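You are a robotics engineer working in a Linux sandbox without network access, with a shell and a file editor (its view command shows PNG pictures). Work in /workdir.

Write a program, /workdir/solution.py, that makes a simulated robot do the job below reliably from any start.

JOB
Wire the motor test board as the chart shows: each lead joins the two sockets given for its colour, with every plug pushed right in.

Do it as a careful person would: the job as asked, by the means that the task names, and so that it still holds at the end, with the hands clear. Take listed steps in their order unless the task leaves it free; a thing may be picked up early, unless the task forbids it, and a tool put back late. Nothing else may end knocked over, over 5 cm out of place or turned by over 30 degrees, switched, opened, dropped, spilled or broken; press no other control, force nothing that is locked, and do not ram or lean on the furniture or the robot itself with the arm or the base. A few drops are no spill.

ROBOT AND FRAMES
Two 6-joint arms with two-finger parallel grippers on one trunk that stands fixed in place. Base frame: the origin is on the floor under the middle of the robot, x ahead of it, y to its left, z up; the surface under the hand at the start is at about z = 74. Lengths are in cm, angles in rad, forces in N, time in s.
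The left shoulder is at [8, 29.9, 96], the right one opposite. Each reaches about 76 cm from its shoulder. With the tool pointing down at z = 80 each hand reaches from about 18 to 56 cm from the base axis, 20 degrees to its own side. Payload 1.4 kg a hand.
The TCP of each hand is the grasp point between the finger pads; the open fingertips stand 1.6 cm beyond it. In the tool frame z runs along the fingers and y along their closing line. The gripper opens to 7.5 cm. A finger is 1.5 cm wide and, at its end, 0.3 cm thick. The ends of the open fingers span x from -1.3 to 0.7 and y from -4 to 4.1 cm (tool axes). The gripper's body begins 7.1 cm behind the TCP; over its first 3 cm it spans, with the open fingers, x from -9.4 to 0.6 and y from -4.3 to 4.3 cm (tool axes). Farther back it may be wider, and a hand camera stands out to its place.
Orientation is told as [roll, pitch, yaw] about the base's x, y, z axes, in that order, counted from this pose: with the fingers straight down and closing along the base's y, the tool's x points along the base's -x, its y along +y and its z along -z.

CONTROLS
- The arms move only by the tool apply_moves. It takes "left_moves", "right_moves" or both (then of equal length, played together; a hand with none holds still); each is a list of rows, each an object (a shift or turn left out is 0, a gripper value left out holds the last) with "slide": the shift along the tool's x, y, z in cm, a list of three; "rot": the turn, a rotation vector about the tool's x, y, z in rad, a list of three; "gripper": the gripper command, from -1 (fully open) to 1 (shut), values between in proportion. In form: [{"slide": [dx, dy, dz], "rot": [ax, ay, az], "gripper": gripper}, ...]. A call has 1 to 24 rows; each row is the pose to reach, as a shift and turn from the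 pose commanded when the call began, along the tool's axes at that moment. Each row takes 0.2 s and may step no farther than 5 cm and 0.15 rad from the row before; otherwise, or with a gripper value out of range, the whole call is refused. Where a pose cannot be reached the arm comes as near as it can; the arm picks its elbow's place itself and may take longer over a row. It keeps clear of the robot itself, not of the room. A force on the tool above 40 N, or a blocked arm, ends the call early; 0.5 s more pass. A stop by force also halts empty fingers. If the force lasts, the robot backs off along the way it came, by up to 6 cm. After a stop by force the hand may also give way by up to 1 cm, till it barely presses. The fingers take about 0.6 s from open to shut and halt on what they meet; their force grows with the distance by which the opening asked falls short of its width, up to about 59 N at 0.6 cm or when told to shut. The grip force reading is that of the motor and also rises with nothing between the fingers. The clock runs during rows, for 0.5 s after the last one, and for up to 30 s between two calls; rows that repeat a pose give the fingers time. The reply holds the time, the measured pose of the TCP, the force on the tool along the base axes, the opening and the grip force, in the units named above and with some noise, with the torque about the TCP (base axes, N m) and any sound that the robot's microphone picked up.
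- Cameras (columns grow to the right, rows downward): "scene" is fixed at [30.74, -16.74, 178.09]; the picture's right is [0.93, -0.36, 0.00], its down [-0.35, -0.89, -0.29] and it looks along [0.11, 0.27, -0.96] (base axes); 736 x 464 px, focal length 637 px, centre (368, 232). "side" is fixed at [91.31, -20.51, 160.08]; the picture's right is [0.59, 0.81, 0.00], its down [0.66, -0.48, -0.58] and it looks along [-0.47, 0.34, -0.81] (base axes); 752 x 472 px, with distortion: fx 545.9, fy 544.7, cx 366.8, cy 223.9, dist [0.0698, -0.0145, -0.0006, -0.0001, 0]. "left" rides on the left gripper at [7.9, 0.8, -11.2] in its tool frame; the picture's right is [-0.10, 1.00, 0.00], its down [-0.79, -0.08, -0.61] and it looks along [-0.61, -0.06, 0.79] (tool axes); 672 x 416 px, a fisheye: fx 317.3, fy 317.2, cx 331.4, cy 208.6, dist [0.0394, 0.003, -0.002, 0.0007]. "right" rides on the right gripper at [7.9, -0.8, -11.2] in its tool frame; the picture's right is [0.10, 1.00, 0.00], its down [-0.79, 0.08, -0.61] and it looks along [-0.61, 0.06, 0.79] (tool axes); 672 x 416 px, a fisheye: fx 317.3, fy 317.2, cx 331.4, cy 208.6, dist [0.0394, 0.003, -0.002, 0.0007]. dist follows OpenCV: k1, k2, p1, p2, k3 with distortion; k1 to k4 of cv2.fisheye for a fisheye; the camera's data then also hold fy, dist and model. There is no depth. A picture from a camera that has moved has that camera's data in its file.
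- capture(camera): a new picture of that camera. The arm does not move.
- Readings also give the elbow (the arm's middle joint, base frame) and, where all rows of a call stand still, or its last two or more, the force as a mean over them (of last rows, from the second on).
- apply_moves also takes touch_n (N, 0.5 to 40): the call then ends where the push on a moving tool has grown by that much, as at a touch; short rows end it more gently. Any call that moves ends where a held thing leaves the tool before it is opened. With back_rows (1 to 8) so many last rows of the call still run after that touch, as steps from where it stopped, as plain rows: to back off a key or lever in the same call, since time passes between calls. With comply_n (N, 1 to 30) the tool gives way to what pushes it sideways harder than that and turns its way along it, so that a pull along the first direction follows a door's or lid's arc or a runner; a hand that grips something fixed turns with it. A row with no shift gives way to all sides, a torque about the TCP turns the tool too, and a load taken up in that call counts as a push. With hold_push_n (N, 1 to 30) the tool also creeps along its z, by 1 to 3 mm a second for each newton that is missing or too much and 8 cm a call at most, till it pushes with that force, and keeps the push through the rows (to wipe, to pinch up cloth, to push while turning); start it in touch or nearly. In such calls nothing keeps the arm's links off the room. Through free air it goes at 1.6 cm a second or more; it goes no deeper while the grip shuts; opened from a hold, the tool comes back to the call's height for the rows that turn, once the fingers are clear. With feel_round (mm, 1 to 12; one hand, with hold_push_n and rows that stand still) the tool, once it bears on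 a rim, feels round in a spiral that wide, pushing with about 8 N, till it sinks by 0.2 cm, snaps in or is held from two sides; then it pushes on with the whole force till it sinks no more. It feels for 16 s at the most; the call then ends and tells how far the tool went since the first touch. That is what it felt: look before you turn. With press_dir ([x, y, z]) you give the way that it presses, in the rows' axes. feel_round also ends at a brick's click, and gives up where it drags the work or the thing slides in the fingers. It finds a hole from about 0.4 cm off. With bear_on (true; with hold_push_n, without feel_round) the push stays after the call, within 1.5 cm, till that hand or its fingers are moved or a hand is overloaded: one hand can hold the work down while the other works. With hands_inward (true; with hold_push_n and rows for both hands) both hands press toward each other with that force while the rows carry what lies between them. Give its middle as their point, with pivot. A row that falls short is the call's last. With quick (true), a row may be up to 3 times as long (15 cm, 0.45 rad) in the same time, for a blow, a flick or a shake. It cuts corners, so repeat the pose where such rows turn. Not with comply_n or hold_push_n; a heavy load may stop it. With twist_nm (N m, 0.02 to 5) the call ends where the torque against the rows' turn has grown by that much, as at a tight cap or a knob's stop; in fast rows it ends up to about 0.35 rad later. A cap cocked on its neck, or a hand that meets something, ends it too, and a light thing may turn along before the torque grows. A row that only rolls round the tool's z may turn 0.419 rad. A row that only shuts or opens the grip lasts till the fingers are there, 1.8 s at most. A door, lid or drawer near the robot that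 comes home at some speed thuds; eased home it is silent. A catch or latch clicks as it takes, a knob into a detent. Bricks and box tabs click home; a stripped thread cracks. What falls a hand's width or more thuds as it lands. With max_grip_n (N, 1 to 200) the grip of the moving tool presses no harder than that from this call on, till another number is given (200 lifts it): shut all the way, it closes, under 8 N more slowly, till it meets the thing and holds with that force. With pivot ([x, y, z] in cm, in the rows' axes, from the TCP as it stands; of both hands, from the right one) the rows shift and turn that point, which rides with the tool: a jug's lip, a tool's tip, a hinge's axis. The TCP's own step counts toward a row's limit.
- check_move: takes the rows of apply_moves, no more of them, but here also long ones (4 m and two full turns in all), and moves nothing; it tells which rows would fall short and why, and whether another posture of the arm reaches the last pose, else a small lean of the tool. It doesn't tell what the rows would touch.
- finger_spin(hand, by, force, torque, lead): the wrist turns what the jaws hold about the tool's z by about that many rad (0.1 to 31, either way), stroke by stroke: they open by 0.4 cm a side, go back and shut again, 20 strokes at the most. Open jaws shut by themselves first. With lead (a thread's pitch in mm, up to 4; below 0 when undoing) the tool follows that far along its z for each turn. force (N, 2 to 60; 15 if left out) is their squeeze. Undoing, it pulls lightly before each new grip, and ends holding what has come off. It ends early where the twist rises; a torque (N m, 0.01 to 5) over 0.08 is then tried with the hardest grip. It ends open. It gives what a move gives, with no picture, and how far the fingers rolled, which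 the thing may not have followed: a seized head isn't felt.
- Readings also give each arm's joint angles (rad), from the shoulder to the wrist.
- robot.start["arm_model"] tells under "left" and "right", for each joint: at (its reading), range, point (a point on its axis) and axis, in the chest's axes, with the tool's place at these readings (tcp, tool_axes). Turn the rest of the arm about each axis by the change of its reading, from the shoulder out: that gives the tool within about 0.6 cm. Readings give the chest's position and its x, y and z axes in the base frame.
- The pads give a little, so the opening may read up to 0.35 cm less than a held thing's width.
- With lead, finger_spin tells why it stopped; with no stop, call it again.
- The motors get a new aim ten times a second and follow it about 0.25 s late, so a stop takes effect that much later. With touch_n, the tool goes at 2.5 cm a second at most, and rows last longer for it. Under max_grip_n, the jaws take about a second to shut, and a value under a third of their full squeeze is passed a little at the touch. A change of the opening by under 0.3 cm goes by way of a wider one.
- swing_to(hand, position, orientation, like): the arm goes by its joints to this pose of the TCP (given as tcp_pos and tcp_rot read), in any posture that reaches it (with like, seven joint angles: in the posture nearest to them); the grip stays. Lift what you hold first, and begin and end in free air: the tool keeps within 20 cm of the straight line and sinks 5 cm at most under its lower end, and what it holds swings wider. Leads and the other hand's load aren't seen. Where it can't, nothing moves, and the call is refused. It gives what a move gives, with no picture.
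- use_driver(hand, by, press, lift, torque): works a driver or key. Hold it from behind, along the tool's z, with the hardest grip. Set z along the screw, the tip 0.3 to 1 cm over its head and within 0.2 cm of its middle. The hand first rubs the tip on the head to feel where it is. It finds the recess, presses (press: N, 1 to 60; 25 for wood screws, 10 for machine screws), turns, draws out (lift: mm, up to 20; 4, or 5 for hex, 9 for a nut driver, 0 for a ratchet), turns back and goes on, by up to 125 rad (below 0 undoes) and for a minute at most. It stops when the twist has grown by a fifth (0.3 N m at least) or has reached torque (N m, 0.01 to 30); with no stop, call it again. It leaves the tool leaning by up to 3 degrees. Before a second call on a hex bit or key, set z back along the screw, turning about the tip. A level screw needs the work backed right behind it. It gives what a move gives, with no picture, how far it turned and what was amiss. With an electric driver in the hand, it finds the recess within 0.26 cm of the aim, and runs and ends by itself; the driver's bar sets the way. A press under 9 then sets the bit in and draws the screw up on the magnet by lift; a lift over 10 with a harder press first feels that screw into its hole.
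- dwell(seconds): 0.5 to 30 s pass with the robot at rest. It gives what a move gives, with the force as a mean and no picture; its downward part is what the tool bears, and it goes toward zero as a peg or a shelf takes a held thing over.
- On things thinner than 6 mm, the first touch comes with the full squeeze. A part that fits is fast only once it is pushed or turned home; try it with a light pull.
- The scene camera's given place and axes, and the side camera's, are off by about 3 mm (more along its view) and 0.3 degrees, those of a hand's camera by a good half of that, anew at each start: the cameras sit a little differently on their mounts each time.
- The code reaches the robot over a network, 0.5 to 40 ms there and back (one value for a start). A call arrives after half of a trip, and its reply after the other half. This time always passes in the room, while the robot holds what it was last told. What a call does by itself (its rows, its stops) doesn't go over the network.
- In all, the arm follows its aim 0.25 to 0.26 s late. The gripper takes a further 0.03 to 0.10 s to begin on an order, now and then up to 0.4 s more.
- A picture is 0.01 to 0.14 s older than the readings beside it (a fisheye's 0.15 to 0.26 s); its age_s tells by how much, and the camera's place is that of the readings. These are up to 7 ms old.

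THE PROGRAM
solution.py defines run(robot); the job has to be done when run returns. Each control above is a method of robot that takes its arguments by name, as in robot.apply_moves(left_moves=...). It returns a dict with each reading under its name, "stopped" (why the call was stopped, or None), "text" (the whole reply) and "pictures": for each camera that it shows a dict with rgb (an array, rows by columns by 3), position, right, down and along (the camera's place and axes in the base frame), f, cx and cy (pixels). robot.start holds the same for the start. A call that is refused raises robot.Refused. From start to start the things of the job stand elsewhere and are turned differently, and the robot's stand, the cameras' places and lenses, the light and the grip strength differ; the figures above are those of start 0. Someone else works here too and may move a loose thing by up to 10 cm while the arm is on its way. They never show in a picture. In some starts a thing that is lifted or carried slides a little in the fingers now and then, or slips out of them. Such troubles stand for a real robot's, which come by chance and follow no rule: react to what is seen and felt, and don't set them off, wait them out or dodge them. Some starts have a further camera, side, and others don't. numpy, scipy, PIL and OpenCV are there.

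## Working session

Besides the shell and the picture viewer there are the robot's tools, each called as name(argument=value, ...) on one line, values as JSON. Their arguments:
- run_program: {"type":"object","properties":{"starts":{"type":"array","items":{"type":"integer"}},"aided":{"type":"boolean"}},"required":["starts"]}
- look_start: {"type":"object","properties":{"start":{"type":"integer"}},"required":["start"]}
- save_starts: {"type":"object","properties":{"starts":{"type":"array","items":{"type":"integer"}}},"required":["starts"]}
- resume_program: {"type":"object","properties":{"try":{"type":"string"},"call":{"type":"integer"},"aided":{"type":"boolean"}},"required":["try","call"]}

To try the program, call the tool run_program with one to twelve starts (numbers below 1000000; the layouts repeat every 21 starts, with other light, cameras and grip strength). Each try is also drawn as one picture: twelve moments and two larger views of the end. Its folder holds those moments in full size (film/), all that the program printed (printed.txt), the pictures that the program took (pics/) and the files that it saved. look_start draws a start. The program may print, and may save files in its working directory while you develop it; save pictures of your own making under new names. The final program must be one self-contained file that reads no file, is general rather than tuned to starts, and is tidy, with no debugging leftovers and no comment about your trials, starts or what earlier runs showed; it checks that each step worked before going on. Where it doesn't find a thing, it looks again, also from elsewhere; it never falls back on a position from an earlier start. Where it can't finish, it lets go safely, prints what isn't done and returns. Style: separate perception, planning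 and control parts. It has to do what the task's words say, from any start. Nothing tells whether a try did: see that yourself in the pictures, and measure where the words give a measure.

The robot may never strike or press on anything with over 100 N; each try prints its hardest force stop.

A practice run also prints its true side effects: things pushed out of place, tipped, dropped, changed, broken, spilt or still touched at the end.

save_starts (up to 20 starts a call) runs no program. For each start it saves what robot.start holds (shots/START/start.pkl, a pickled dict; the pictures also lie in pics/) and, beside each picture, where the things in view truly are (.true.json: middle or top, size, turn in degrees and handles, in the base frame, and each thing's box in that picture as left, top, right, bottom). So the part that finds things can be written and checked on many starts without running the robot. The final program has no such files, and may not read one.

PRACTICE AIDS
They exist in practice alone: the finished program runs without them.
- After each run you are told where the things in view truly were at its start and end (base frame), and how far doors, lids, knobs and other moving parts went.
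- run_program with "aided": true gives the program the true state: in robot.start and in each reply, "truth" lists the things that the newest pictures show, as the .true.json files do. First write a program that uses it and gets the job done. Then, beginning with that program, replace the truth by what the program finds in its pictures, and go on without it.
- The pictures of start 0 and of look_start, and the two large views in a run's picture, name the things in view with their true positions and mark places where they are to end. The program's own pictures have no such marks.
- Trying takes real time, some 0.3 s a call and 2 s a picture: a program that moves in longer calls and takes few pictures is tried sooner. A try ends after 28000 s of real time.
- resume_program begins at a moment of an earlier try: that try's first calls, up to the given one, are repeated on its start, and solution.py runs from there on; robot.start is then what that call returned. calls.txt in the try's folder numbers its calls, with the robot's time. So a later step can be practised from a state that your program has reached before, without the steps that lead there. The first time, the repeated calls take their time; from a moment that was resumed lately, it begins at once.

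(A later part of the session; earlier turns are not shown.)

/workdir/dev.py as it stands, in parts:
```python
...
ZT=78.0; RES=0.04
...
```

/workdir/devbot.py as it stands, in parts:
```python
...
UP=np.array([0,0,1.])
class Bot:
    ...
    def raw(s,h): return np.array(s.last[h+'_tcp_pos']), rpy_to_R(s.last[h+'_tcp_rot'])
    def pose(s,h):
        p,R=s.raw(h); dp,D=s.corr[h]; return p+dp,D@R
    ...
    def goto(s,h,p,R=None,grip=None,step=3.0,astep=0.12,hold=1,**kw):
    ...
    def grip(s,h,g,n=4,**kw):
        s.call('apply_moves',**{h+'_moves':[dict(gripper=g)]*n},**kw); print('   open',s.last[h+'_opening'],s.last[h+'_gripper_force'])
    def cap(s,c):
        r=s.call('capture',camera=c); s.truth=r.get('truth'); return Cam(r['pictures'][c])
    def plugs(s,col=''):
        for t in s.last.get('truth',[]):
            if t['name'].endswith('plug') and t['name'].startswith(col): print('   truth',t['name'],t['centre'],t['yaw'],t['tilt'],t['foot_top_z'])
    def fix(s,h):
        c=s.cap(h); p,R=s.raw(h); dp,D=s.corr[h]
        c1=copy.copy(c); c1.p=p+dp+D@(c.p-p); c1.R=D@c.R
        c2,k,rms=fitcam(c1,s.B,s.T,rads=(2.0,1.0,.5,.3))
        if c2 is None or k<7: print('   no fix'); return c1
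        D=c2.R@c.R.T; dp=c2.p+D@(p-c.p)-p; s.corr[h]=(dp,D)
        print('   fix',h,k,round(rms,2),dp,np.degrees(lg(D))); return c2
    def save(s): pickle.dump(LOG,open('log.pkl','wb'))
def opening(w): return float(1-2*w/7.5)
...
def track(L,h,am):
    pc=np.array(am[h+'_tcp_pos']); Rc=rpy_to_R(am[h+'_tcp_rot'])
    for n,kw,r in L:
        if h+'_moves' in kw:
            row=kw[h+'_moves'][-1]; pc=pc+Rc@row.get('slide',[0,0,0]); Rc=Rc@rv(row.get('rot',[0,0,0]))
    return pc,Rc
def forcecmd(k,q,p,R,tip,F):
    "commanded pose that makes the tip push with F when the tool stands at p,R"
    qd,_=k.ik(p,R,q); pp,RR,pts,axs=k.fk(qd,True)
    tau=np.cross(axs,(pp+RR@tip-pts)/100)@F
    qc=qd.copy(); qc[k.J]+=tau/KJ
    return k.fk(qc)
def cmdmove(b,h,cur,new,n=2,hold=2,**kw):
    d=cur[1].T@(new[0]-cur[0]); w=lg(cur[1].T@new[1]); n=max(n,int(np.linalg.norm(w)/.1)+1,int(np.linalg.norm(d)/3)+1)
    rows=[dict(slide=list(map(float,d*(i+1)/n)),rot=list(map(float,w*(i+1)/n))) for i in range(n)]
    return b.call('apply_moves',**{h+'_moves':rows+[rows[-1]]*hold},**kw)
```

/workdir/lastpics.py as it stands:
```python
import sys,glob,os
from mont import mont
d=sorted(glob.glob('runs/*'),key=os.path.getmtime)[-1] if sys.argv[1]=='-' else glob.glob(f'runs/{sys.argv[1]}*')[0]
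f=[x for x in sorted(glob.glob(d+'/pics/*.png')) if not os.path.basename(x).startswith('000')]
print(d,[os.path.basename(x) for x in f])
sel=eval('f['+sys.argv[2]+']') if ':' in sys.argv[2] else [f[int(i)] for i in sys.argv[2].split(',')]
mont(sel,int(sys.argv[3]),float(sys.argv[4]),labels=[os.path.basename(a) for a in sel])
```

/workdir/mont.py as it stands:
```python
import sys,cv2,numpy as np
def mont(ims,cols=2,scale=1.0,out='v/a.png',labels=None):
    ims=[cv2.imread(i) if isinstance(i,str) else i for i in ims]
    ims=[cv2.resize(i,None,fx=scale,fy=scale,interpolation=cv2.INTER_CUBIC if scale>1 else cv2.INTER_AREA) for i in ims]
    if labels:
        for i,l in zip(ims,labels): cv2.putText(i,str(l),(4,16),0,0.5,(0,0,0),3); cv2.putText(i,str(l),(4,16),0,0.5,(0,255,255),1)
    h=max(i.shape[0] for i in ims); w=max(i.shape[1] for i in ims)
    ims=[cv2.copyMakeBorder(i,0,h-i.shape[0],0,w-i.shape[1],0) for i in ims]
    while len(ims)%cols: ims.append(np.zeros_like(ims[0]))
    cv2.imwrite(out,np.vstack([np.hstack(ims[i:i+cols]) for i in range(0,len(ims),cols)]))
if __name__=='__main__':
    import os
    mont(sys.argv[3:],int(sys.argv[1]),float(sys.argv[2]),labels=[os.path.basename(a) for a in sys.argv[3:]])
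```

resume_program(try="009_start0", call=23, aided=true)

```text
start 0: the program ran to its end; ended at 56 s after 22 calls; force stops 0; side effects: rig green lead a is still touched; rig green lead is still touched; picture: runs/010_start0/film.png
truly, at the start (base frame, cm): blue test lead middle [30.0, 13.4, 74.3]; blue plug middle [31.4, 32.3, 74.6], turned -92.0 degrees; blue plug middle [28.5, -5.6, 74.6], turned -152.0 degrees; red test lead middle [33.9, 7.3, 74.3]; red plug middle [33.6, 26.2, 74.6], turned -66.0 degrees; red plug middle [32.8, -11.7, 74.6], turned -111.0 degrees; black test lead middle [37.7, 16.9, 74.3]; black plug middle [35.5, 35.8, 74.6], turned -68.0 degrees; black plug middle [39.0, -2.0, 74.6], turned -84.0 degrees; yellow test lead middle [40.7, 6.6, 74.3]; yellow plug middle [41.3, 25.6, 74.6], turned -89.0 degrees; yellow plug middle [39.7, -12.4, 74.6], turned -101.0 degrees; green test lead middle [45.6, 3.8, 74.3]; green plug middle [45.5, 22.8, 74.6], turned -62.0 degrees; green plug middle [45.4, -15.2, 74.6], turned -92.0 degrees; brown mailer left front ear middle [32.3, -35.9, 74.1], turned to -0.0 degrees (shut 90.0, open 0.0)
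truly, at the end (base frame, cm): blue test lead middle [30.0, 13.4, 74.3]; blue plug middle [31.4, 32.3, 74.6], turned -92.0 degrees; blue plug middle [28.5, -5.6, 74.6], turned -152.0 degrees; red test lead middle [33.9, 7.3, 74.3]; red plug middle [33.6, 26.2, 74.6], turned -66.0 degrees; red plug middle [32.8, -11.7, 74.6], turned -111.0 degrees; black test lead middle [37.7, 16.9, 74.3]; black plug middle [35.5, 35.8, 74.6], turned -68.0 degrees; black plug middle [39.0, -2.0, 74.6], turned -84.0 degrees; yellow test lead middle [40.7, 6.6, 74.3]; yellow plug middle [41.3, 25.6, 74.6], turned -89.0 degrees; yellow plug middle [39.7, -12.4, 74.6], turned -101.0 degrees; green test lead middle [53.8, 0.5, 81.7]; green plug middle [54.1, 9.7, 80.6], turned -180.0 degrees; green plug middle [45.7, -11.4, 74.6], turned 6.0 degrees; toggle switch middle [60.5, 11.5, 79.3], turned to -18.0 degrees (shut -18.0, open 18.0)
truly, parts that move: brown mailer left front ear turns from 90 (shut) to 0 (open) degrees: -0 at the start, -0 to -0 on the way, -0 at the end; toggle switch turns from -18 (shut) to 18 (open) degrees: -18 at the start, -18 to -18 on the way, -18 at the end
311] [ 0.297  0.591 -0.323] [54.3, 9.7, 80.7] 1 F [0.5, 0.14, 0.34]
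2 apply_moves dt 2.4 t 32.7  
    2 [-0.418  0.095 -0.372] [ 0.112  0.122 -0.148] [54.2, 9.7, 80.7] 0 F [1.01, -0.12, 2.14]
3 apply_moves dt 1.8 t 34.0  
    3 [-0.477  0.084 -0.448] [ 0.245  0.417 -0.134] [54.2, 9.7, 80.7] 1 F [-1.5, 1.12, 4.08]
4 apply_moves dt 1.9 t 35.3  
    4 [-0.506  0.097 -0.514] [ 0.165  0.24  -0.223] [54.2, 9.7, 80.7] 0 F [-0.38, 0.56, 6.19]
5 apply_moves dt 1.8 t 36.6  
    5 [-0.491  0.143 -0.54 ] [ 0.119  0.007 -0.263] [54.2, 9.7, 80.7] 0 F [0.87, -0.22, 5.91]
6 apply_moves dt 2.5 t 38.0  
    6 [-0.521  0.184 -0.59 ] [ 0.119  0.007 -0.205] [54.1, 9.7, 80.7] 0 F [1.65, -0.63, 6.23]
7 apply_moves dt 2.3 t 39.3  
    7 [-0.57   0.109 -0.597] [ 0.07  -0.168 -0.303] [54.1, 9.7, 80.7] 0 F [2.27, -0.29, 6.36]
8 apply_moves dt 1.9 t 40.6  
    8 [-0.632  0.067 -0.671] [ 0.328  0.019 -0.264] [54.1, 9.7, 80.7] 0 F [1.79, 0.27, 8.69]
9 apply_moves dt 1.9 t 41.9  
    9 [-0.726  0.118 -0.785] [ 0.315  0.249 -0.15 ] [54.1, 9.7, 80.7] 0 F [0.99, 0.51, 9.43]
10 apply_moves dt 2.6 t 43.2  
    10 [-0.763  0.126 -0.848] [ 0.156 -0.105 -0.214] [54.1, 9.7, 80.7] 1 F [-0.01, 0.68, 11.68]
11 apply_moves dt 1.9 t 44.5  
    11 [-0.781  0.163 -0.845] [-0.07  -0.292 -0.147] [54.1, 9.7, 80.7] 1 F [3.61, -1.0, 9.17]
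12 apply_moves dt 2.0 t 45.9  
    12 [-0.772  0.196 -0.898] [-0.141 -0.124 -0.245] [54.1, 9.7, 80.7] 1 F [3.2, -0.93, 10.65]
13 apply_moves dt 1.8 t 47.2  
    13 [-0.806  0.179 -0.939] [-0.086 -0.063 -0.319] [54.1, 9.7, 80.7] 1 F [1.53, 0.04, 13.09]
14 apply_moves dt 2.4 t 48.5  
    14 [-0.898  0.366 -1.112] [-0.007  0.114 -0.172] [54.1, 9.7, 80.6] 1 F [1.47, -0.26, 14.59]
15 apply_moves dt 2.0 t 49.8  
    15 [-1.03   0.385 -1.229] [-0.179 -0.012 -0.179] [54.1, 9.7, 80.6] 2 F [3.35, -0.82, 14.41]
16 apply_moves dt 2.0 t 51.1  
    16 [-1.051  0.347 -1.284] [-0.129 -0.296 -0.245] [54.1, 9.7, 80.6] 2 F [2.9, -0.38, 16.72]
17 apply_moves dt 1.9 t 52.4  
    17 [-1.097  0.342 -1.36 ] [ 0.212 -0.044 -0.116] [54.1, 9.7, 80.6] 2 F [0.01, 0.49, 19.79]
18 apply_moves dt 2.5 t 53.7  
    18 [-1.12   0.335 -1.397] [ 0.13  -0.164 -0.205] [54.1, 9.7, 80.6] 2 F [0.39, 1.18, 20.13]
19 apply_moves dt 1.8 t 55.1  
    20 [-1.162  0.34  -1.455] [ 0.077 -0.282 -0.303] [54.1, 9.7, 80.6] 2 F [6.82, -1.06, 18.55]
20 apply_moves dt 1.8 t 56.4  
    22 [-1.348  0.441 -1.868] [ 0.276  0.418 -0.371] [54.1, 9.7, 80.6] 2 F [5.39, 0.06, 19.69]
21 capture dt 1.4 t None  
22 capture dt 1.0 t None
```

```bash
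cd /workdir; cat > solution.py <<'E'
import sys; sys.path.insert(0,'/workdir')
from devbot import *
def run(robot):
    b=Bot(robot,np.array([54.5,11.5,0,ZT]))
    tr=lambda:[t for t in b.last['truth'] if t['name']=='green plug'][0]
    try:
        tip=np.array([2.654,0,2.803]); k=b.kin['left']
        am=pickle.load(open('/workdir/shots/0/start.pkl','rb'))
        L=(pickle.load(open('/workdir/runs/006_start0/log.pkl','rb'))[:15]+pickle.load(open('/workdir/runs/009_start0/log.pkl','rb')))[:27]
        p0,R0_=b.raw('left'); cur=track(L,'left',am)
        for Fz in [2,3,4,5,6,7,8,9,10,11,12,13,14,15,16,17,18]:
            p,R=b.raw('left'); t=p+R@tip
            new=forcecmd(k,b.last['left_joint angles'],t-R0_@tip-0.1*UP,R0_,tip,np.array([0,0,-Fz]))
            r=cmdmove(b,'left',cur,new); cur=new
            p,R=b.raw('left')
            print('   ',Fz,p+R@tip-p0-R0_@tip,np.degrees(lg(R@R0_.T)),tr()['centre'],tr()['tilt'],'F',r['left_mean force'])
        b.cap('right'); b.cap('left')
    finally: b.save()
E
```

```text
(no output)
```

resume_program(try="009_start0", call=27, aided=true)

```text
start 0: the program ran to its end; ended at 55 s after 19 calls; force stops 0; side effects: rig green lead a is still touched; rig green lead is still touched; picture: runs/011_start0/film.png
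truly, at the start (base frame, cm): blue test lead middle [30.0, 13.4, 74.3]; blue plug middle [31.4, 32.3, 74.6], turned -92.0 degrees; blue plug middle [28.5, -5.6, 74.6], turned -152.0 degrees; red test lead middle [33.9, 7.3, 74.3]; red plug middle [33.6, 26.2, 74.6], turned -66.0 degrees; red plug middle [32.8, -11.7, 74.6], turned -111.0 degrees; black test lead middle [37.7, 16.9, 74.3]; black plug middle [35.5, 35.8, 74.6], turned -68.0 degrees; black plug middle [39.0, -2.0, 74.6], turned -84.0 degrees; yellow test lead middle [40.7, 6.6, 74.3]; yellow plug middle [41.3, 25.6, 74.6], turned -89.0 degrees; yellow plug middle [39.7, -12.4, 74.6], turned -101.0 degrees; green test lead middle [45.6, 3.8, 74.3]; green plug middle [45.5, 22.8, 74.6], turned -62.0 degrees; green plug middle [45.4, -15.2, 74.6], turned -92.0 degrees; brown mailer left front ear middle [32.3, -35.9, 74.1], turned to -0.0 degrees (shut 90.0, open 0.0)
truly, at the end (base frame, cm): blue test lead middle [30.0, 13.4, 74.3]; blue plug middle [31.4, 32.3, 74.6], turned -92.0 degrees; blue plug middle [28.5, -5.6, 74.6], turned -152.0 degrees; red test lead middle [33.9, 7.3, 74.3]; red plug middle [33.6, 26.2, 74.6], turned -66.0 degrees; red plug middle [32.8, -11.7, 74.6], turned -111.0 degrees; black test lead middle [37.7, 16.9, 74.3]; black plug middle [35.5, 35.8, 74.6], turned -68.0 degrees; black plug middle [39.0, -2.0, 74.6], turned -84.0 degrees; yellow test lead middle [40.7, 6.6, 74.3]; yellow plug middle [41.3, 25.6, 74.6], turned -89.0 degrees; yellow plug middle [39.7, -12.4, 74.6], turned -101.0 degrees; green test lead middle [53.8, 0.4, 81.3]; green plug middle [54.4, 9.4, 79.1], turned -180.0 degrees; green plug middle [45.7, -11.4, 74.6], turned -3.0 degrees; toggle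 switch middle [60.5, 11.5, 79.3], turned to -18.0 degrees (shut -18.0, open 18.0)
truly, parts that move: brown mailer left front ear turns from 90 (shut) to 0 (open) degrees: -0 at the start, -0 to -0 on the way, -0 at the end; toggle switch turns from -18 (shut) to 18 (open) degrees: -18 at the start, -18 to -18 on the way, -18 at the end
1 apply_moves dt 2.0 t 33.6  
    2 [ 0.029  0.098 -0.05 ] [0.118 0.008 0.024] [54.6, 9.5, 80.6] 0 F [-2.8, 0.63, 4.21]
2 apply_moves dt 1.8 t 34.9  
    3 [ 0.024  0.145 -0.145] [0.221 0.245 0.048] [54.6, 9.4, 80.5] 0 F [-4.94, 0.99, 7.73]
3 apply_moves dt 2.5 t 36.2  
    4 [-0.008  0.141 -0.193] [0.169 0.127 0.008] [54.6, 9.4, 80.5] 0 F [-3.76, 0.07, 8.67]
4 apply_moves dt 1.9 t 37.6  
    5 [-0.184  0.083 -0.417] [ 0.244  0.361 -0.132] [54.5, 9.4, 80.3] 0 F [2.58, -1.25, 3.18]
5 apply_moves dt 2.0 t 38.9  
    6 [-0.273 -0.045 -0.708] [-0.217  0.501 -0.064] [54.5, 9.4, 80.0] 1 F [3.8, -1.11, 3.48]
6 apply_moves dt 2.2 t 40.2  
    7 [-0.325 -0.18  -0.976] [-0.268  0.382 -0.162] [54.5, 9.4, 79.8] 1 F [3.45, -0.04, 4.32]
7 apply_moves dt 2.6 t 41.5  
    8 [-0.428 -0.124 -1.204] [-0.199  0.272 -0.065] [54.5, 9.4, 79.6] 1 F [3.63, -0.59, 5.91]
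8 apply_moves dt 2.3 t 42.8  
    9 [-0.411  0.003 -1.403] [-0.101  0.165 -0.032] [54.5, 9.4, 79.5] 1 F [2.2, -0.9, 9.09]
9 apply_moves dt 1.8 t 44.1  
    10 [-0.48  -0.058 -1.54 ] [-0.089 -0.006 -0.147] [54.5, 9.4, 79.5] 1 F [1.36, -0.38, 10.89]
10 apply_moves dt 1.8 t 45.5  ['heard: snap']
    11 [-0.518 -0.061 -1.782] [-0.097  0.108 -0.262] [54.5, 9.4, 79.3] 1 F [4.15, -1.12, 8.54]
11 apply_moves dt 2.4 t 46.8  
    12 [-0.541 -0.086 -1.953] [-0.042  0.169 -0.164] [54.5, 9.4, 79.1] 1 F [1.24, 0.09, 12.29]
12 apply_moves dt 1.8 t 48.1  
    13 [-0.624  0.037 -2.131] [-0.004  0.057 -0.172] [54.5, 9.4, 79.1] 1 F [1.63, -0.55, 14.14]
13 apply_moves dt 1.8 t 49.4  
    14 [-0.707  0.206 -2.285] [ 0.341  0.252 -0.329] [54.5, 9.4, 79.1] 1 F [-0.55, 0.24, 17.51]
14 apply_moves dt 1.9 t 50.7  
    15 [-0.76   0.173 -2.343] [ 0.318  0.135 -0.435] [54.4, 9.4, 79.1] 2 F [-0.24, 0.08, 19.02]
15 apply_moves dt 2.4 t 52.0  
    16 [-0.753  0.223 -2.381] [ 0.473  0.03  -0.418] [54.4, 9.4, 79.1] 2 F [-2.43, 0.71, 21.17]
16 apply_moves dt 1.9 t 53.4  
    17 [-0.798  0.312 -2.516] [ 0.727  0.273 -0.265] [54.4, 9.4, 79.1] 2 F [-3.09, 1.19, 22.74]
17 apply_moves dt 2.3 t 54.7  
    18 [-0.823  0.237 -2.466] [ 0.342 -0.264 -0.262] [54.4, 9.4, 79.1] 2 F [0.92, 0.04, 20.79]
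18 capture dt 1.3 t None  
19 capture dt 0.9 t None
```

```bash
cd /workdir; cat >> devbot.py <<'E'
def truthplug(b,col,near):
    ts=[t for t in b.last['truth'] if t['name']==col+' plug']
    return min(ts,key=lambda t:np.linalg.norm(np.array(t['centre'])-near))
E
cat > solution.py <<'E'
import sys; sys.path.insert(0,'/workdir')
from devbot import *
def run(robot):
    b=Bot(robot,np.array([54.5,11.5,0,ZT]))
    try:
        tip=np.array([2.654,0,2.803]); k=b.kin['left']
        am=pickle.load(open('/workdir/shots/0/start.pkl','rb'))
        L=((pickle.load(open('/workdir/runs/006_start0/log.pkl','rb'))[:15]+pickle.load(open('/workdir/runs/009_start0/log.pkl','rb')))[:27]+pickle.load(open('/workdir/runs/011_start0/log.pkl','rb')))[:39]
        cur=track(L,'left',am); p,R=b.raw('left')
        new=(p+0.3*UP,R); cmdmove(b,'left',cur,new); print(b.last['left_force']); b.plugs('green')
        b.grip('left',opening(2.6)); b.plugs('green'); b.cap('left'); b.cap('right')
        p,R=b.pose('left'); b.goto('left',p+[-7,0,3],R); b.cap('left')
        b.goto('left',np.array([42,25,90.]),R)
        b.goto('right',np.array([42,-15,95.]),R0); b.fix('right'); b.cap('scene'); b.cap('side'); b.plugs('green')
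    finally: b.save()
E
```

```text
(no output)
```

resume_program(try="011_start0", call=39, aided=true)

```text
start 0: the program ran to its end; ended at 59 s after 11 calls; force stops 0; side effects: none; picture: runs/012_start0/film.png
truly, at the start (base frame, cm): blue test lead middle [30.0, 13.4, 74.3]; blue plug middle [31.4, 32.3, 74.6], turned -92.0 degrees; blue plug middle [28.5, -5.6, 74.6], turned -152.0 degrees; red test lead middle [33.9, 7.3, 74.3]; red plug middle [33.6, 26.2, 74.6], turned -66.0 degrees; red plug middle [32.8, -11.7, 74.6], turned -111.0 degrees; black test lead middle [37.7, 16.9, 74.3]; black plug middle [35.5, 35.8, 74.6], turned -68.0 degrees; black plug middle [39.0, -2.0, 74.6], turned -84.0 degrees; yellow test lead middle [40.7, 6.6, 74.3]; yellow plug middle [41.3, 25.6, 74.6], turned -89.0 degrees; yellow plug middle [39.7, -12.4, 74.6], turned -101.0 degrees; green test lead middle [45.6, 3.8, 74.3]; green plug middle [45.5, 22.8, 74.6], turned -62.0 degrees; green plug middle [45.4, -15.2, 74.6], turned -92.0 degrees; brown mailer left front ear middle [32.3, -35.9, 74.1], turned to -0.0 degrees (shut 90.0, open 0.0)
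truly, at the end (base frame, cm): blue test lead middle [30.0, 13.4, 74.3]; blue plug middle [31.4, 32.3, 74.6], turned -92.0 degrees; blue plug middle [28.5, -5.6, 74.6], turned -152.0 degrees; red test lead middle [33.9, 7.3, 74.3]; red plug middle [33.6, 26.2, 74.6], turned -66.0 degrees; red plug middle [32.8, -11.7, 74.6], turned -111.0 degrees; black test lead middle [37.7, 16.9, 74.3]; black plug middle [35.5, 35.8, 74.6], turned -68.0 degrees; black plug middle [39.0, -2.0, 74.6], turned -84.0 degrees; yellow test lead middle [40.7, 6.6, 74.3]; yellow plug middle [41.3, 25.6, 74.6], turned -89.0 degrees; yellow plug middle [39.7, -12.4, 74.6], turned -101.0 degrees; green test lead middle [54.2, 0.4, 81.0]; green plug middle [54.5, 9.4, 79.1], turned -180.0 degrees; green plug middle [45.6, -11.4, 74.6], turned -1.0 degrees; brown mailer left inner wall middle [41.3, -28.1, 74.1], turned to 0.0 degrees (shut 90.0, open 0.0)
truly, parts that move: brown mailer left front ear turns from 90 (shut) to 0 (open) degrees: -0 at the start, -0 to -0 on the way, -0 at the end; toggle switch turns from -18 (shut) to 18 (open) degrees: -18 at the start, -18 to -18 on the way, -18 at the end; brown mailer left inner wall turns from 90 (shut) to 0 (open) degrees: 0 at the start, 0 to 0 on the way, 0 at the end
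1 apply_moves dt 2.6 t 49.7  
[3.1, 0.2, -2.1]
   truth green plug [54.4, 9.4, 79.1] -180.0 2 [76.4, 81.8]
   truth green plug [45.7, -11.4, 74.6] -4.0 90 [74.0, 75.2]
2 apply_moves dt 2.4 t 51.2  
   open 2.6 0.1
   truth green plug [54.5, 9.4, 79.1] -180.0 1 [76.4, 81.8]
   truth green plug [45.7, -11.4, 74.6] -5.0 90 [74.0, 75.2]
3 capture dt 1.6 t None  
4 capture dt 1.1 t None  
5 apply_moves dt 2.6 t 52.6  
   at [46.17  9.28 82.22] err [ 0.05 -0.13 -0.01] [ 0.384  0.374 -0.114] F [1.2, -0.8, 1.5] open 2.6 q [0.628, 0.478, 0.0, 2.279, -0.55, 2.096, 0.393]
6 capture dt 1.4 t None  
7 apply_moves dt 2.6 t 54.7  
   at [42.14 25.3  90.17] err [0.14 0.3  0.17] [-0.214  0.096  0.228] F [1.2, -0.8, -0.3] open 2.6 q [0.183, -0.129, 0.0, 2.623, -0.38, 1.726, 0.143]
8 apply_moves dt 2.3 t 58.2  
   at [ 42.17 -15.07  94.95] err [ 0.17 -0.07 -0.05] [-0.117  0.63   0.402] F [-1.1, 0.6, -1.0] open 7.48 q [0.353, 0.668, 0.0, 1.054, 1.429, 1.569, 0.346]
9 capture dt 1.5 t None  
   fix right 29 0.1 [ 0.156  0.136 -0.22 ] [ 0.204  1.05  -2.044]
10 capture dt 1.2 t None  
11 capture dt 0.8 t None  
   truth green plug [54.5, 9.4, 79.1] -180.0 1 [76.4, 81.8]
   truth green plug [45.6, -11.4, 74.6] -1.0 90 [74.0, 75.2]
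```

```bash
cd /workdir; python3 lastpics.py - -6: 2 1.0
```

```text
runs/012_start0 ['055_left.png', '056_right.png', '058_left.png', '062_right.png', '063_scene.png', '064_side.png']
```

View /workdir/v/a.png

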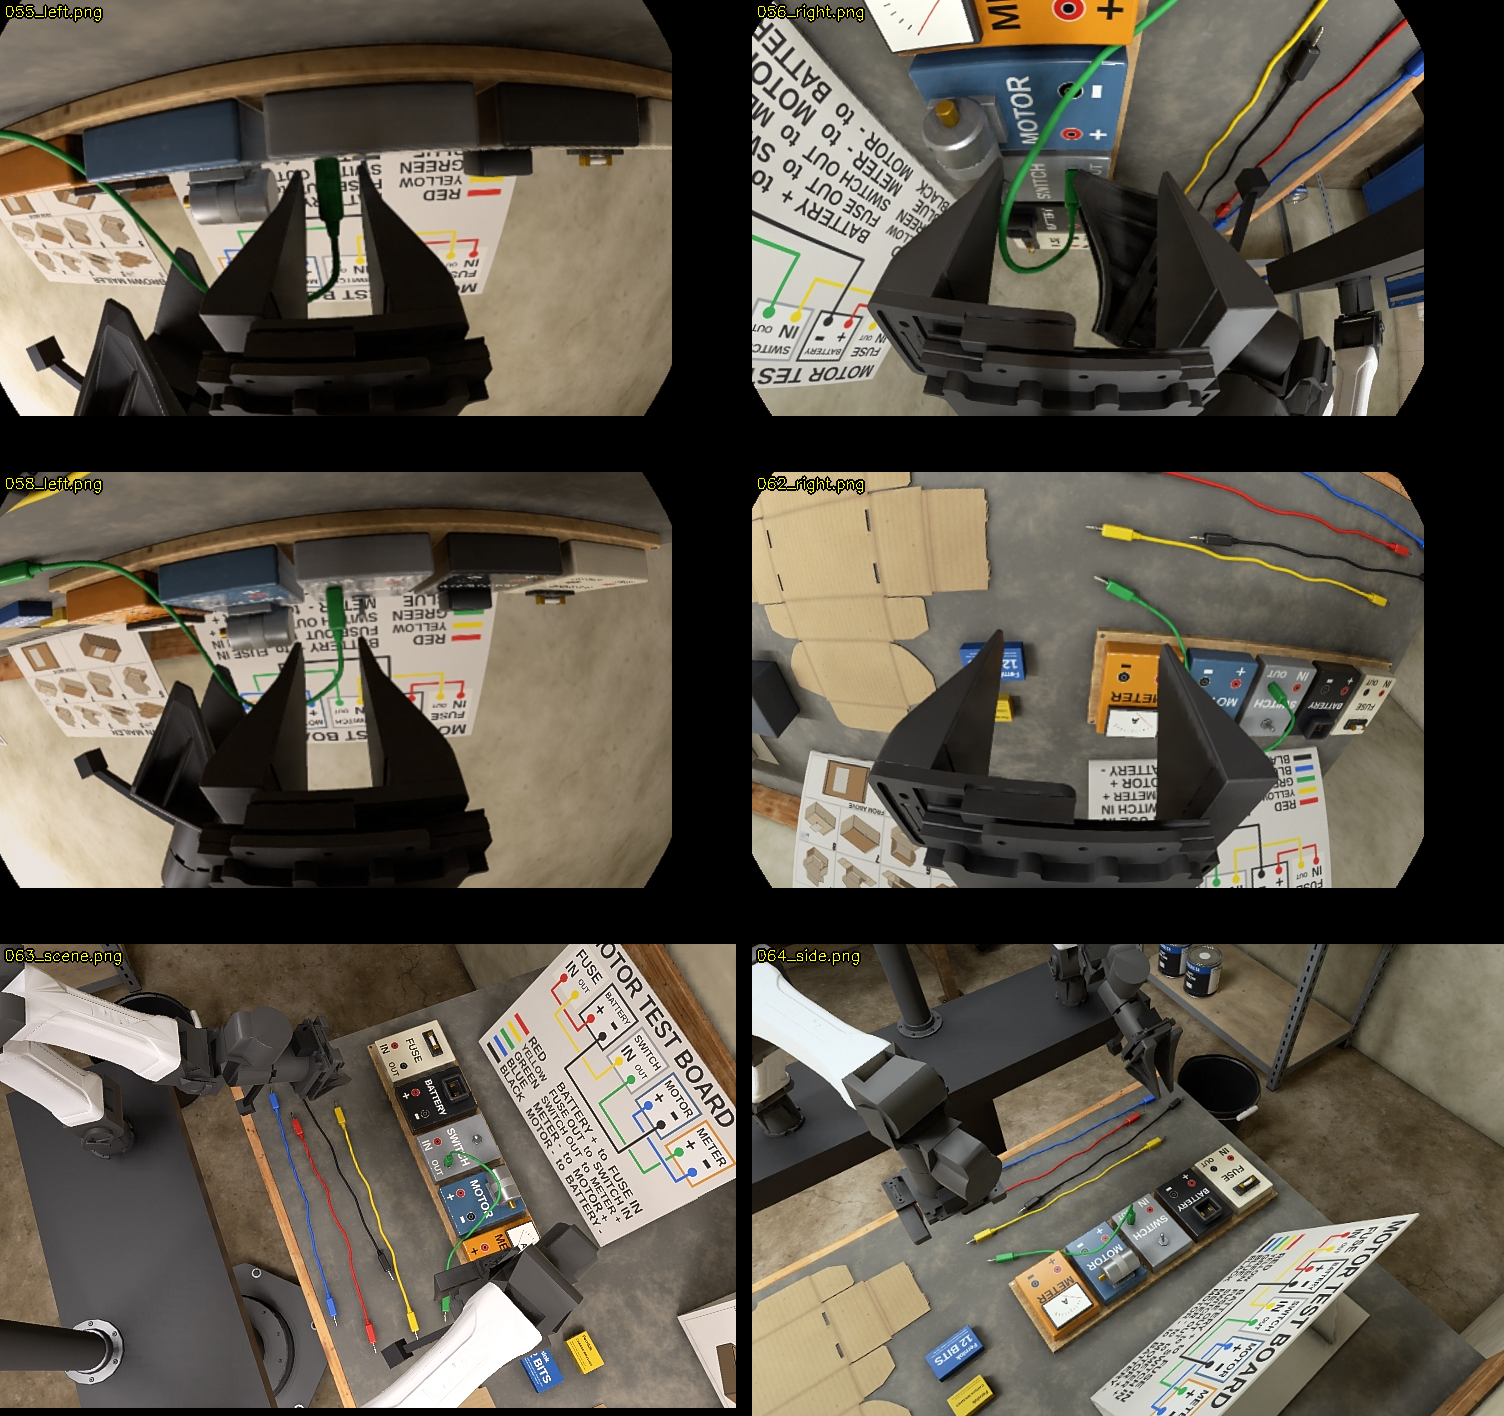

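```bash
cd /workdir; mkdir -p src; cat > src/10_geometry.py <<'E'
"""Wire the motor test board as its chart shows.

Each plug is taken from the bench with the hand leaning along it, stood upright, measured in the
fingers by both hand cameras, set over its socket by eye and pushed home under force control.
Lengths are in cm, angles in rad, forces in N.
"""
import copy
import itertools
from dataclasses import dataclass

import cv2
import numpy as np
from scipy.optimize import least_squares
from scipy.spatial.transform import Rotation

# ----------------------------------------------------------------------------------------------
# Geometry
# ----------------------------------------------------------------------------------------------

AHEAD, LEFT, UP = np.eye(3)
TOOL_DOWN = np.diag([-1.0, 1.0, -1.0])
HANDS = ("left", "right")
SIDE = {"left": 1.0, "right": -1.0}
OTHER = {"left": "right", "right": "left"}
DEG = np.pi / 180


def norm(v):
    return np.linalg.norm(v, axis=-1)


def unit(v):
    v = np.asarray(v, float)
    return v / (norm(v)[..., None] + 1e-12)


def cross(a, b):
    a, b = np.asarray(a), np.asarray(b)
    return a[..., [1, 2, 0]] * b[..., [2, 0, 1]] - a[..., [2, 0, 1]] * b[..., [1, 2, 0]]


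def turn(v):
    """Rotation matrix of a rotation vector."""
    return cv2.Rodrigues(np.asarray(v, float))[0]


def turn_of(R):
    """Rotation vector of a rotation matrix."""
    return Rotation.from_matrix(R).as_rotvec()


def heading(angle):
    return np.array([np.cos(angle), np.sin(angle), 0.0])


def orthonormal(M):
    u, _, vt = np.linalg.svd(np.asarray(M, float))
    return u @ vt


class Pose:
    """A frame: its origin p and its axes, the columns of R."""

    def __init__(self, p, R):
        self.p, self.R = np.asarray(p, float), np.asarray(R, float)

    def __mul__(self, other):
        return Pose(self.p + self.R @ other.p, self.R @ other.R)

    def inv(self):
        return Pose(-self.R.T @ self.p, self.R.T)

    def out(self, points):
        """Points of this frame, told in the outer one."""
        return np.asarray(points, float) @ self.R.T + self.p

    def into(self, points):
        """Points of the outer frame, told in this one."""
        return (np.asarray(points, float) - self.p) @ self.R

    def shifted(self, d):
        return Pose(self.p + d, self.R)

    def moved(self, twist):
        """Shifted by twist[:3] and turned about its own origin by twist[3:] (outer axes)."""
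        return Pose(self.p + twist[:3], turn(twist[3:]) @ self.R)

    def twist_to(self, other):
        return np.r_[other.p - self.p, turn_of(other.R @ self.R.T)]


def box_distance(points, low, high):
    """Signed distance of points from a box."""
    d = np.maximum(np.asarray(low) - points, points - np.asarray(high))
    return norm(np.maximum(d, 0)) + np.minimum(d.max(axis=-1), 0)


# ----------------------------------------------------------------------------------------------
# The shapes of the things
# ----------------------------------------------------------------------------------------------

# Board frame: origin in the middle of the row of sockets, x to the back, y to the left, z up.
MODULES = ("FUSE", "BATTERY", "SWITCH", "MOTOR", "METER")
TERMINALS = (("IN", "OUT"), ("+", "-"), ("IN", "OUT"), ("+", "-"), ("+", "-"))
MODULE_PITCH, SOCKET_GAP, PANEL_HEIGHT = 9.6, 4.2, 4.0
BENCH_Z = 74.0
SOCKET_NAMES = [f"{m} {t}" for m, pair in zip(MODULES, TERMINALS) for t in pair]
SOCKETS = np.array([[0, (2 - k) * MODULE_PITCH + s * SOCKET_GAP / 2, 0]
                    for k in range(5) for s in (1, -1)])
BOARD_SOLIDS = (
    ((-4.3, -24.7, -9), (10.3, 24.7, -2.8)),  # base plate
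    ((-3.0, -23.5, -9), (9.0, 23.5, 0.0)),  # modules
    ((3.5, -23.0, -9), (9.0, 23.0, 2.5)),  # fuse, battery holder, lever, dial
    ((3.5, -13.5, -9), (9.0, -6.0, 4.5)),  # motor
    ((17.0, -40.0, -9), (50.0, 40.0, 40.0)),  # chart
)

# Plug frame: origin in the middle of the body, x towards the pin.
BODY_LENGTH, BODY_WIDTH, PIN_LENGTH, SLEEVE_LENGTH = 3.0, 1.2, 1.6, 0.8
PIN_TIP = np.array([BODY_LENGTH / 2 + PIN_LENGTH, 0, 0])
CABLE_LENGTH = 33.0

FULL_OPENING = 7.5
CAMERA_IN_TOOL = np.array([7.9, 0.0, -11.2])
CAMERA_DIP = 52.3 * DEG  # of its view, under the level, with the tool straight down
# Cuts through a finger: tool z, least x, greatest x, thickness.
FINGER_CUTS = np.array([[1.5, -0.5, 0.7, 0.3], [0.0, -1.8, 0.7, 0.7], [-2.0, -3.5, 0.7, 1.5],
                        [-3.7, -5.0, 0.7, 2.3], [-4.9, -7.0, 0.7, 2.8], [-5.6, -9.3, 0.7, 3.0],
                        [-7.0, -9.4, 0.7, 3.0]])


def finger_points(opening, side):
    """Corners of the cuts through one finger, in the tool frame."""
    return np.array([[x, side * (opening / 2 + y), z] for z, x0, x1, thick in FINGER_CUTS
                     for x in (x0, x1) for y in (0, thick)])


def hand_points(opening):
    """Points on the outside of the fingers, the gripper's body and the camera (tool frame)."""
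    body = itertools.product((-9.4, -4.4, 0.7), (-5.0, 0, 5.0), (-7.1, -10.0))
    motor = [(-4.4 + 3.3 * np.cos(a), 3.3 * np.sin(a), z)
             for a in np.arange(6) * np.pi / 3 for z in (-13, -17)]
    camera = CAMERA_IN_TOOL + 2.0 * np.vstack([np.eye(3), -np.eye(3)])
    return np.vstack([finger_points(opening, 1), finger_points(opening, -1), list(body), motor,
                      camera, [(3.0, 0, -12.0)]])
E
cat > src/30_kinematics.py <<'E'


# ----------------------------------------------------------------------------------------------
# The arms: kinematics and the error of their readings
# ----------------------------------------------------------------------------------------------

JOINTS = [0, 1, 3, 4, 5, 6]
JOINT_STIFFNESS = np.array([300.0, 350.0, 300.0, 11.0, 11.0, 10.0])  # N m / rad


class Chain:
    """Forward and inverse kinematics of one arm, as its motors tell them."""

    def __init__(self, model, chest):
        self.rest = np.array(model["at"])[JOINTS]
        self.low, self.high = np.array(model["range"])[JOINTS].T
        self.points = chest.out(np.array(model["point"])[JOINTS])
        self.axes = unit(np.array(model["axis"])[JOINTS]) @ chest.R.T
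        self.tool = chest * Pose(model["tcp"], orthonormal(np.array(model["tool_axes"]).T))

    def frames(self, q):
        """The tool's pose, and a point and the axis of each joint."""
        R, t = np.eye(3), np.zeros(3)
        points, axes = np.empty((6, 3)), np.empty((6, 3))
        for j in range(6):
            points[j], axes[j] = R @ self.points[j] + t, R @ self.axes[j]
            step = turn(self.axes[j] * (q[j] - self.rest[j]))
            t = t + R @ (self.points[j] - step @ self.points[j])
            R = R @ step
        return Pose(t, R) * self.tool, points, axes

    def forward(self, q):
        return self.frames(q)[0]

    def jacobian(self, q, point=np.zeros(3)):
        """Of a point given in the tool frame."""
        tool, points, axes = self.frames(q)
        return np.vstack([cross(axes, tool.out(point) - points).T, axes.T])

    def inverse(self, goal, q, margin=0.0):
        """Joint angles near q that reach the goal, and by how much they miss it."""
        q, weight = np.array(q, float), np.array([1, 1, 1, 20, 20, 20])
        for _ in range(40):
            tool, points, axes = self.frames(q)
            error = np.r_[goal.p - tool.p, cv2.Rodrigues(goal.R @ tool.R.T)[0].ravel()] * weight
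            if norm(error) < 0.004:
                break
            J = np.vstack([cross(axes, tool.p - points).T, 20 * axes.T])
            step = np.linalg.solve(J.T @ J + 0.5 * np.eye(6), J.T @ error)
            new = np.clip(q + step * min(1, 0.5 / np.abs(step).max()),
                          self.low + margin, self.high - margin)
            if np.abs(new - q).max() < 1e-5:
                break
            q = new
        return q, norm(error)

    def posture(self, goal, margin=0.08):
        """Elbow-up joint angles for the goal, clear of the joints' ends, or None."""
        wrist = goal.out([-4.4, 0, -18]) - self.points[0]
        q = np.array([np.arctan2(wrist[1], wrist[0]) * self.axes[0, 2], 0.6, 1.5, 0.6, 1.57, 0.0])
        tool, _, axes = self.frames(q)
        q[5] = np.clip(turn_of(goal.R @ tool.R.T) @ axes[5], -1.9, 1.9)
        q, miss = self.inverse(goal, q, margin)
        return q if miss < 0.05 and q[2] > 0.45 else None

    def skeleton(self, q):
        """Balls (centres, radii) that hold the arm and its hand."""
        tool, points, _ = self.frames(q)
        links = [a + (b - a) * t for a, b in ((points[1], points[2]), (points[2], points[3]))
                 for t in (0.25, 0.5, 0.75, 1.0)]
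        hand = tool.out([(-4.4, 0, -15), (-4.4, 0, -8), (-1, 0, -2), (3, 0, -12), CAMERA_IN_TOOL])
        return np.vstack([links, points[4], hand]), np.array([5.0] * 9 + [4.5, 7, 4, 2, 2.5])


class Calibration:
    """Learns from looks at the board where a tool truly is for given motor readings."""

    NOISE = np.array([0.15] * 3 + [0.006] * 3)

    def __init__(self, chain):
        self.chain = chain
        self.spread = np.r_[[0.01] * 3, [0.04] * 3, [0.01] * 2, [0.03] * 3, [0.5] * 3, [0.5] * 3,
                            [0.01] * 3]
        self.normal = np.diag(self.spread ** -2.0)
        self.evidence = np.zeros(len(self.spread))
        self.weights = np.zeros(len(self.spread))
        self.latest = None

    def _basis(self, q):
        """Tool twists of joint offsets, of sag under gravity, and of base and tool offsets."""
        tool, points, axes = self.chain.frames(q)
        J = np.vstack([cross(axes, tool.p - points).T, axes.T])
        lever = cross(tool.out([-4.0, 0, -10.0]) - points, -UP)
        load = np.einsum("ij,ij->i", lever, axes) / np.array([1, 40, 30, 12, 8, 2])
        offsets = np.zeros((6, 9))
        offsets[:3, :3], offsets[:3, 3:6], offsets[3:, 6:] = np.eye(3), tool.R, tool.R
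        return np.hstack([J, (J * load)[:, 1:], offsets])

    def add(self, q, twist):
        A = self._basis(q)
        self.normal += A.T @ (A / self.NOISE[:, None] ** 2)
        self.evidence += A.T @ (twist / self.NOISE ** 2)
        self.weights = np.linalg.solve(self.normal, self.evidence)
        self.latest = (np.array(q), twist - A @ self.weights)

    def twist(self, q):
        """From the pose as read to the true one; the latest look counts fully near its posture."""
        twist = self._basis(q) @ self.weights
        if self.latest is not None:
            twist = twist + self.latest[1] * np.exp(-(norm(q - self.latest[0]) / 0.6) ** 2)
        return twist
E
cat > src/50_control.py <<'E'


# ----------------------------------------------------------------------------------------------
# Control
# ----------------------------------------------------------------------------------------------

MAX_ROWS = 24


class Trouble(Exception):
    """A step didn't work; the message says what was seen or felt."""


class Arm:
    """The state of one arm: what it reads, what it was told, and where it truly is."""

    def __init__(self, hand, start):
        chest = Pose(start["chest position"], orthonormal(np.array(start["chest axes"]).T))
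        self.hand = hand
        self.chain = Chain(start["arm_model"][hand], chest)
        self.calibration = Calibration(self.chain)
        self.update(start)
        self.command = self.read

    def update(self, reply):
        def reading(name):
            return np.array(reply[f"{self.hand}_{name}"], float)
        self.read = Pose(reading("tcp_pos"),
                         Rotation.from_euler("xyz", reading("tcp_rot")).as_matrix() @ TOOL_DOWN)
        self.q = reading("joint angles")[JOINTS]
        self.opening = float(reading("opening"))
        self.force = reading("mean force" if f"{self.hand}_mean force" in reply else "force")

    @property
    def pose(self):
        return self.read.moved(self.calibration.twist(self.q))

    def as_read(self, goal, q):
        """The reading and the joint angles (near q) at which the tool truly is at the goal."""
        for _ in range(2):
            read = goal.moved(-self.calibration.twist(q))
            q, miss = self.chain.inverse(read, q)
        return read, q, miss

    def pushing(self, read, point, force):
        """The command under which the soft joints rest at this reading while a point of the tool
        pushes with this force."""
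        q, _ = self.chain.inverse(read, self.q)
        torque = self.chain.jacobian(q, point)[:3].T @ force / 100
        return read.moved(self.chain.forward(q).twist_to(
            self.chain.forward(q + torque / JOINT_STIFFNESS)))


def steps_between(a, b, stride, swing=0.13):
    """Poses from a (left out) to b that lie no more than a stride and a swing apart."""
    twist = a.twist_to(b)
    n = int(max(norm(twist[:3]) / stride, norm(twist[3:]) / swing)) + 1
    return [a.moved(twist * (i + 1) / n) for i in range(n)]


class Rig:
    """Both arms and the cameras."""

    def __init__(self, robot):
        self.robot = robot
        self.arms = {hand: Arm(hand, robot.start) for hand in HANDS}
        self.reply = robot.start

    def play(self, tracks, grips=None, rest=0, **options):
        """Command the hands through poses, a row each; returns what was heard on the way."""
        grips, heard = grips or {}, ""
        tracks = {hand: list(tracks.get(hand, [])) or [self.arms[hand].command]
                  for hand in {*tracks, *grips}}
        length = max(map(len, tracks.values())) + rest
        for first in range(0, length, MAX_ROWS):
            rows = range(first, min(first + MAX_ROWS, length))
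            parts = {hand: [track[min(i, len(track) - 1)] for i in rows]
                     for hand, track in tracks.items()}
            moves = {f"{hand}_moves": self._rows(hand, part, grips.get(hand))
                     for hand, part in parts.items()}
            self.reply = self.robot.apply_moves(**moves, **options)
            heard += str(self.reply.get("heard", ""))
            for arm in self.arms.values():
                arm.update(self.reply)
            for hand, part in parts.items():
                self.arms[hand].command = part[-1]
            if self.reply["stopped"] or "out of reach" in self.reply["text"]:
                for hand in parts:
                    self.arms[hand].command = self.arms[hand].read
                print(self.reply["text"])  #DEV
                raise Trouble(f"a move ended early ({self.reply['stopped'] or 'out of reach'})")
        return heard

    def _rows(self, hand, poses, opening):
        origin, rows = self.arms[hand].command.inv(), []
        for pose in poses:
            step = origin * pose
            rows.append({"slide": step.p.tolist(), "rot": turn_of(step.R).tolist()})
            if opening is not None:
                rows[-1]["gripper"] = float(np.clip(1 - 2 * opening / FULL_OPENING, -1, 1))
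        return rows

    def nudge(self, hand, goal, stride=1.0, opening=None, rest=0):
        """A short straight move by as much as the tool truly lacks to the goal."""
        arm = self.arms[hand]
        read = arm.as_read(goal, arm.q)[0]
        command = arm.command.moved(arm.read.twist_to(read))
        grips = None if opening is None else {hand: opening}
        self.play({hand: steps_between(arm.command, command, stride)}, grips, rest)

    def grip(self, hand, opening):
        self.play({}, {hand: opening}, rest=1)

    def picture(self, camera):
        return View(self.robot.capture(camera=camera)["pictures"][camera])
E
cat > src/20_view.py <<'E'


# ----------------------------------------------------------------------------------------------
# Perception: cameras
# ----------------------------------------------------------------------------------------------

class View:
    """A picture with its camera's pose and lens."""

    def __init__(self, picture):
        axes = np.array([picture["right"], picture["down"], picture["along"]]).T
        self.pose = Pose(picture["position"], orthonormal(axes))
        self.focal = np.array([picture["f"], picture.get("fy", picture["f"])])
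        self.centre = np.array([picture["cx"], picture["cy"]])
        self.fisheye = picture.get("model") == "fisheye"
        self.dist = np.array(picture.get("dist", np.zeros(5)), float)
        self.rgb = np.ascontiguousarray(picture["rgb"])
        self.mount = None  # the camera's pose in the tool frame, if it rides on a hand
        self.opening = None

    def at(self, pose):
        view = copy.copy(self)
        view.pose = pose
        return view

    def project(self, points):
        x, y, z = np.moveaxis(self.pose.into(points), -1, 0)
        k = self.dist
        if self.fisheye:
            r = np.hypot(x, y) + 1e-9
            t = np.minimum(np.arctan2(r, z), 1.7)
            s = t * t
            gain = t * (1 + s * (k[0] + s * (k[1] + s * (k[2] + s * k[3])))) / r
            return np.stack([x * gain, y * gain], -1) * self.focal + self.centre
        z = np.maximum(z, 1e-3)
        x, y = x / z, y / z
        s = np.minimum(x * x + y * y, 1.5)
        gain = 1 + s * (k[0] + s * (k[1] + s * k[4]))
        return np.stack([x * gain + 2 * k[2] * x * y + k[3] * (s + 2 * x * x),
                         y * gain + 2 * k[3] * x * y + k[2] * (s + 2 * y * y)],
                        -1) * self.focal + self.centre

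    def rays(self, pixels):
        m = np.asarray(pixels, float).reshape(-1, 1, 2)
        K = np.array([[self.focal[0], 0, self.centre[0]], [0, self.focal[1], self.centre[1]],
                      [0, 0, 1]])
        flat = (cv2.fisheye.undistortPoints if self.fisheye else cv2.undistortPoints)(m, K, self.dist)
        return unit(np.c_[flat[:, 0], np.ones(len(m))]) @ self.pose.R.T

    def on_level(self, pixels, z):
        rays = self.rays(pixels)
        return self.pose.p + rays * ((z - self.pose.p[2]) / rays[:, 2:])

    def sample(self, points, image=None):
        """The picture (or an image of its size) at a two-dimensional array of points."""
        uv = self.project(points).astype(np.float32)
        return cv2.remap(self.rgb if image is None else image, uv, None, cv2.INTER_LINEAR)
E
python3 - <<'E'
import pickle
L=pickle.load(open('/workdir/runs/011_start0/log.pkl','rb'))
print([ (k,v) for k,v in L[9][2].items() if 'heard' in k])
print(L[9][2]['truth'][12:15])
E
```

```text
[('heard', 'snap')]
[{'name': 'green test lead', 'centre': [53.8, 0.4, 81.4], 'corners': [[46.7, -9.1, 74.6], [46.7, -9.1, 74.6], [56.3, 6.3, 86.5], [54.4, 9.5, 82.7]], 'top_z': 87.1}, {'name': 'green plug', 'centre': [54.5, 9.4, 79.3], 'size': [1.2, 1.2, 5.4], 'yaw': -180.0, 'tilt': 1, 'foot_top_z': [76.5, 82.0]}, {'name': 'green plug', 'centre': [45.7, -11.4, 74.6], 'size': [1.2, 1.2, 5.4], 'yaw': -2.0, 'tilt': 90, 'foot_top_z': [74.0, 75.2]}]
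```

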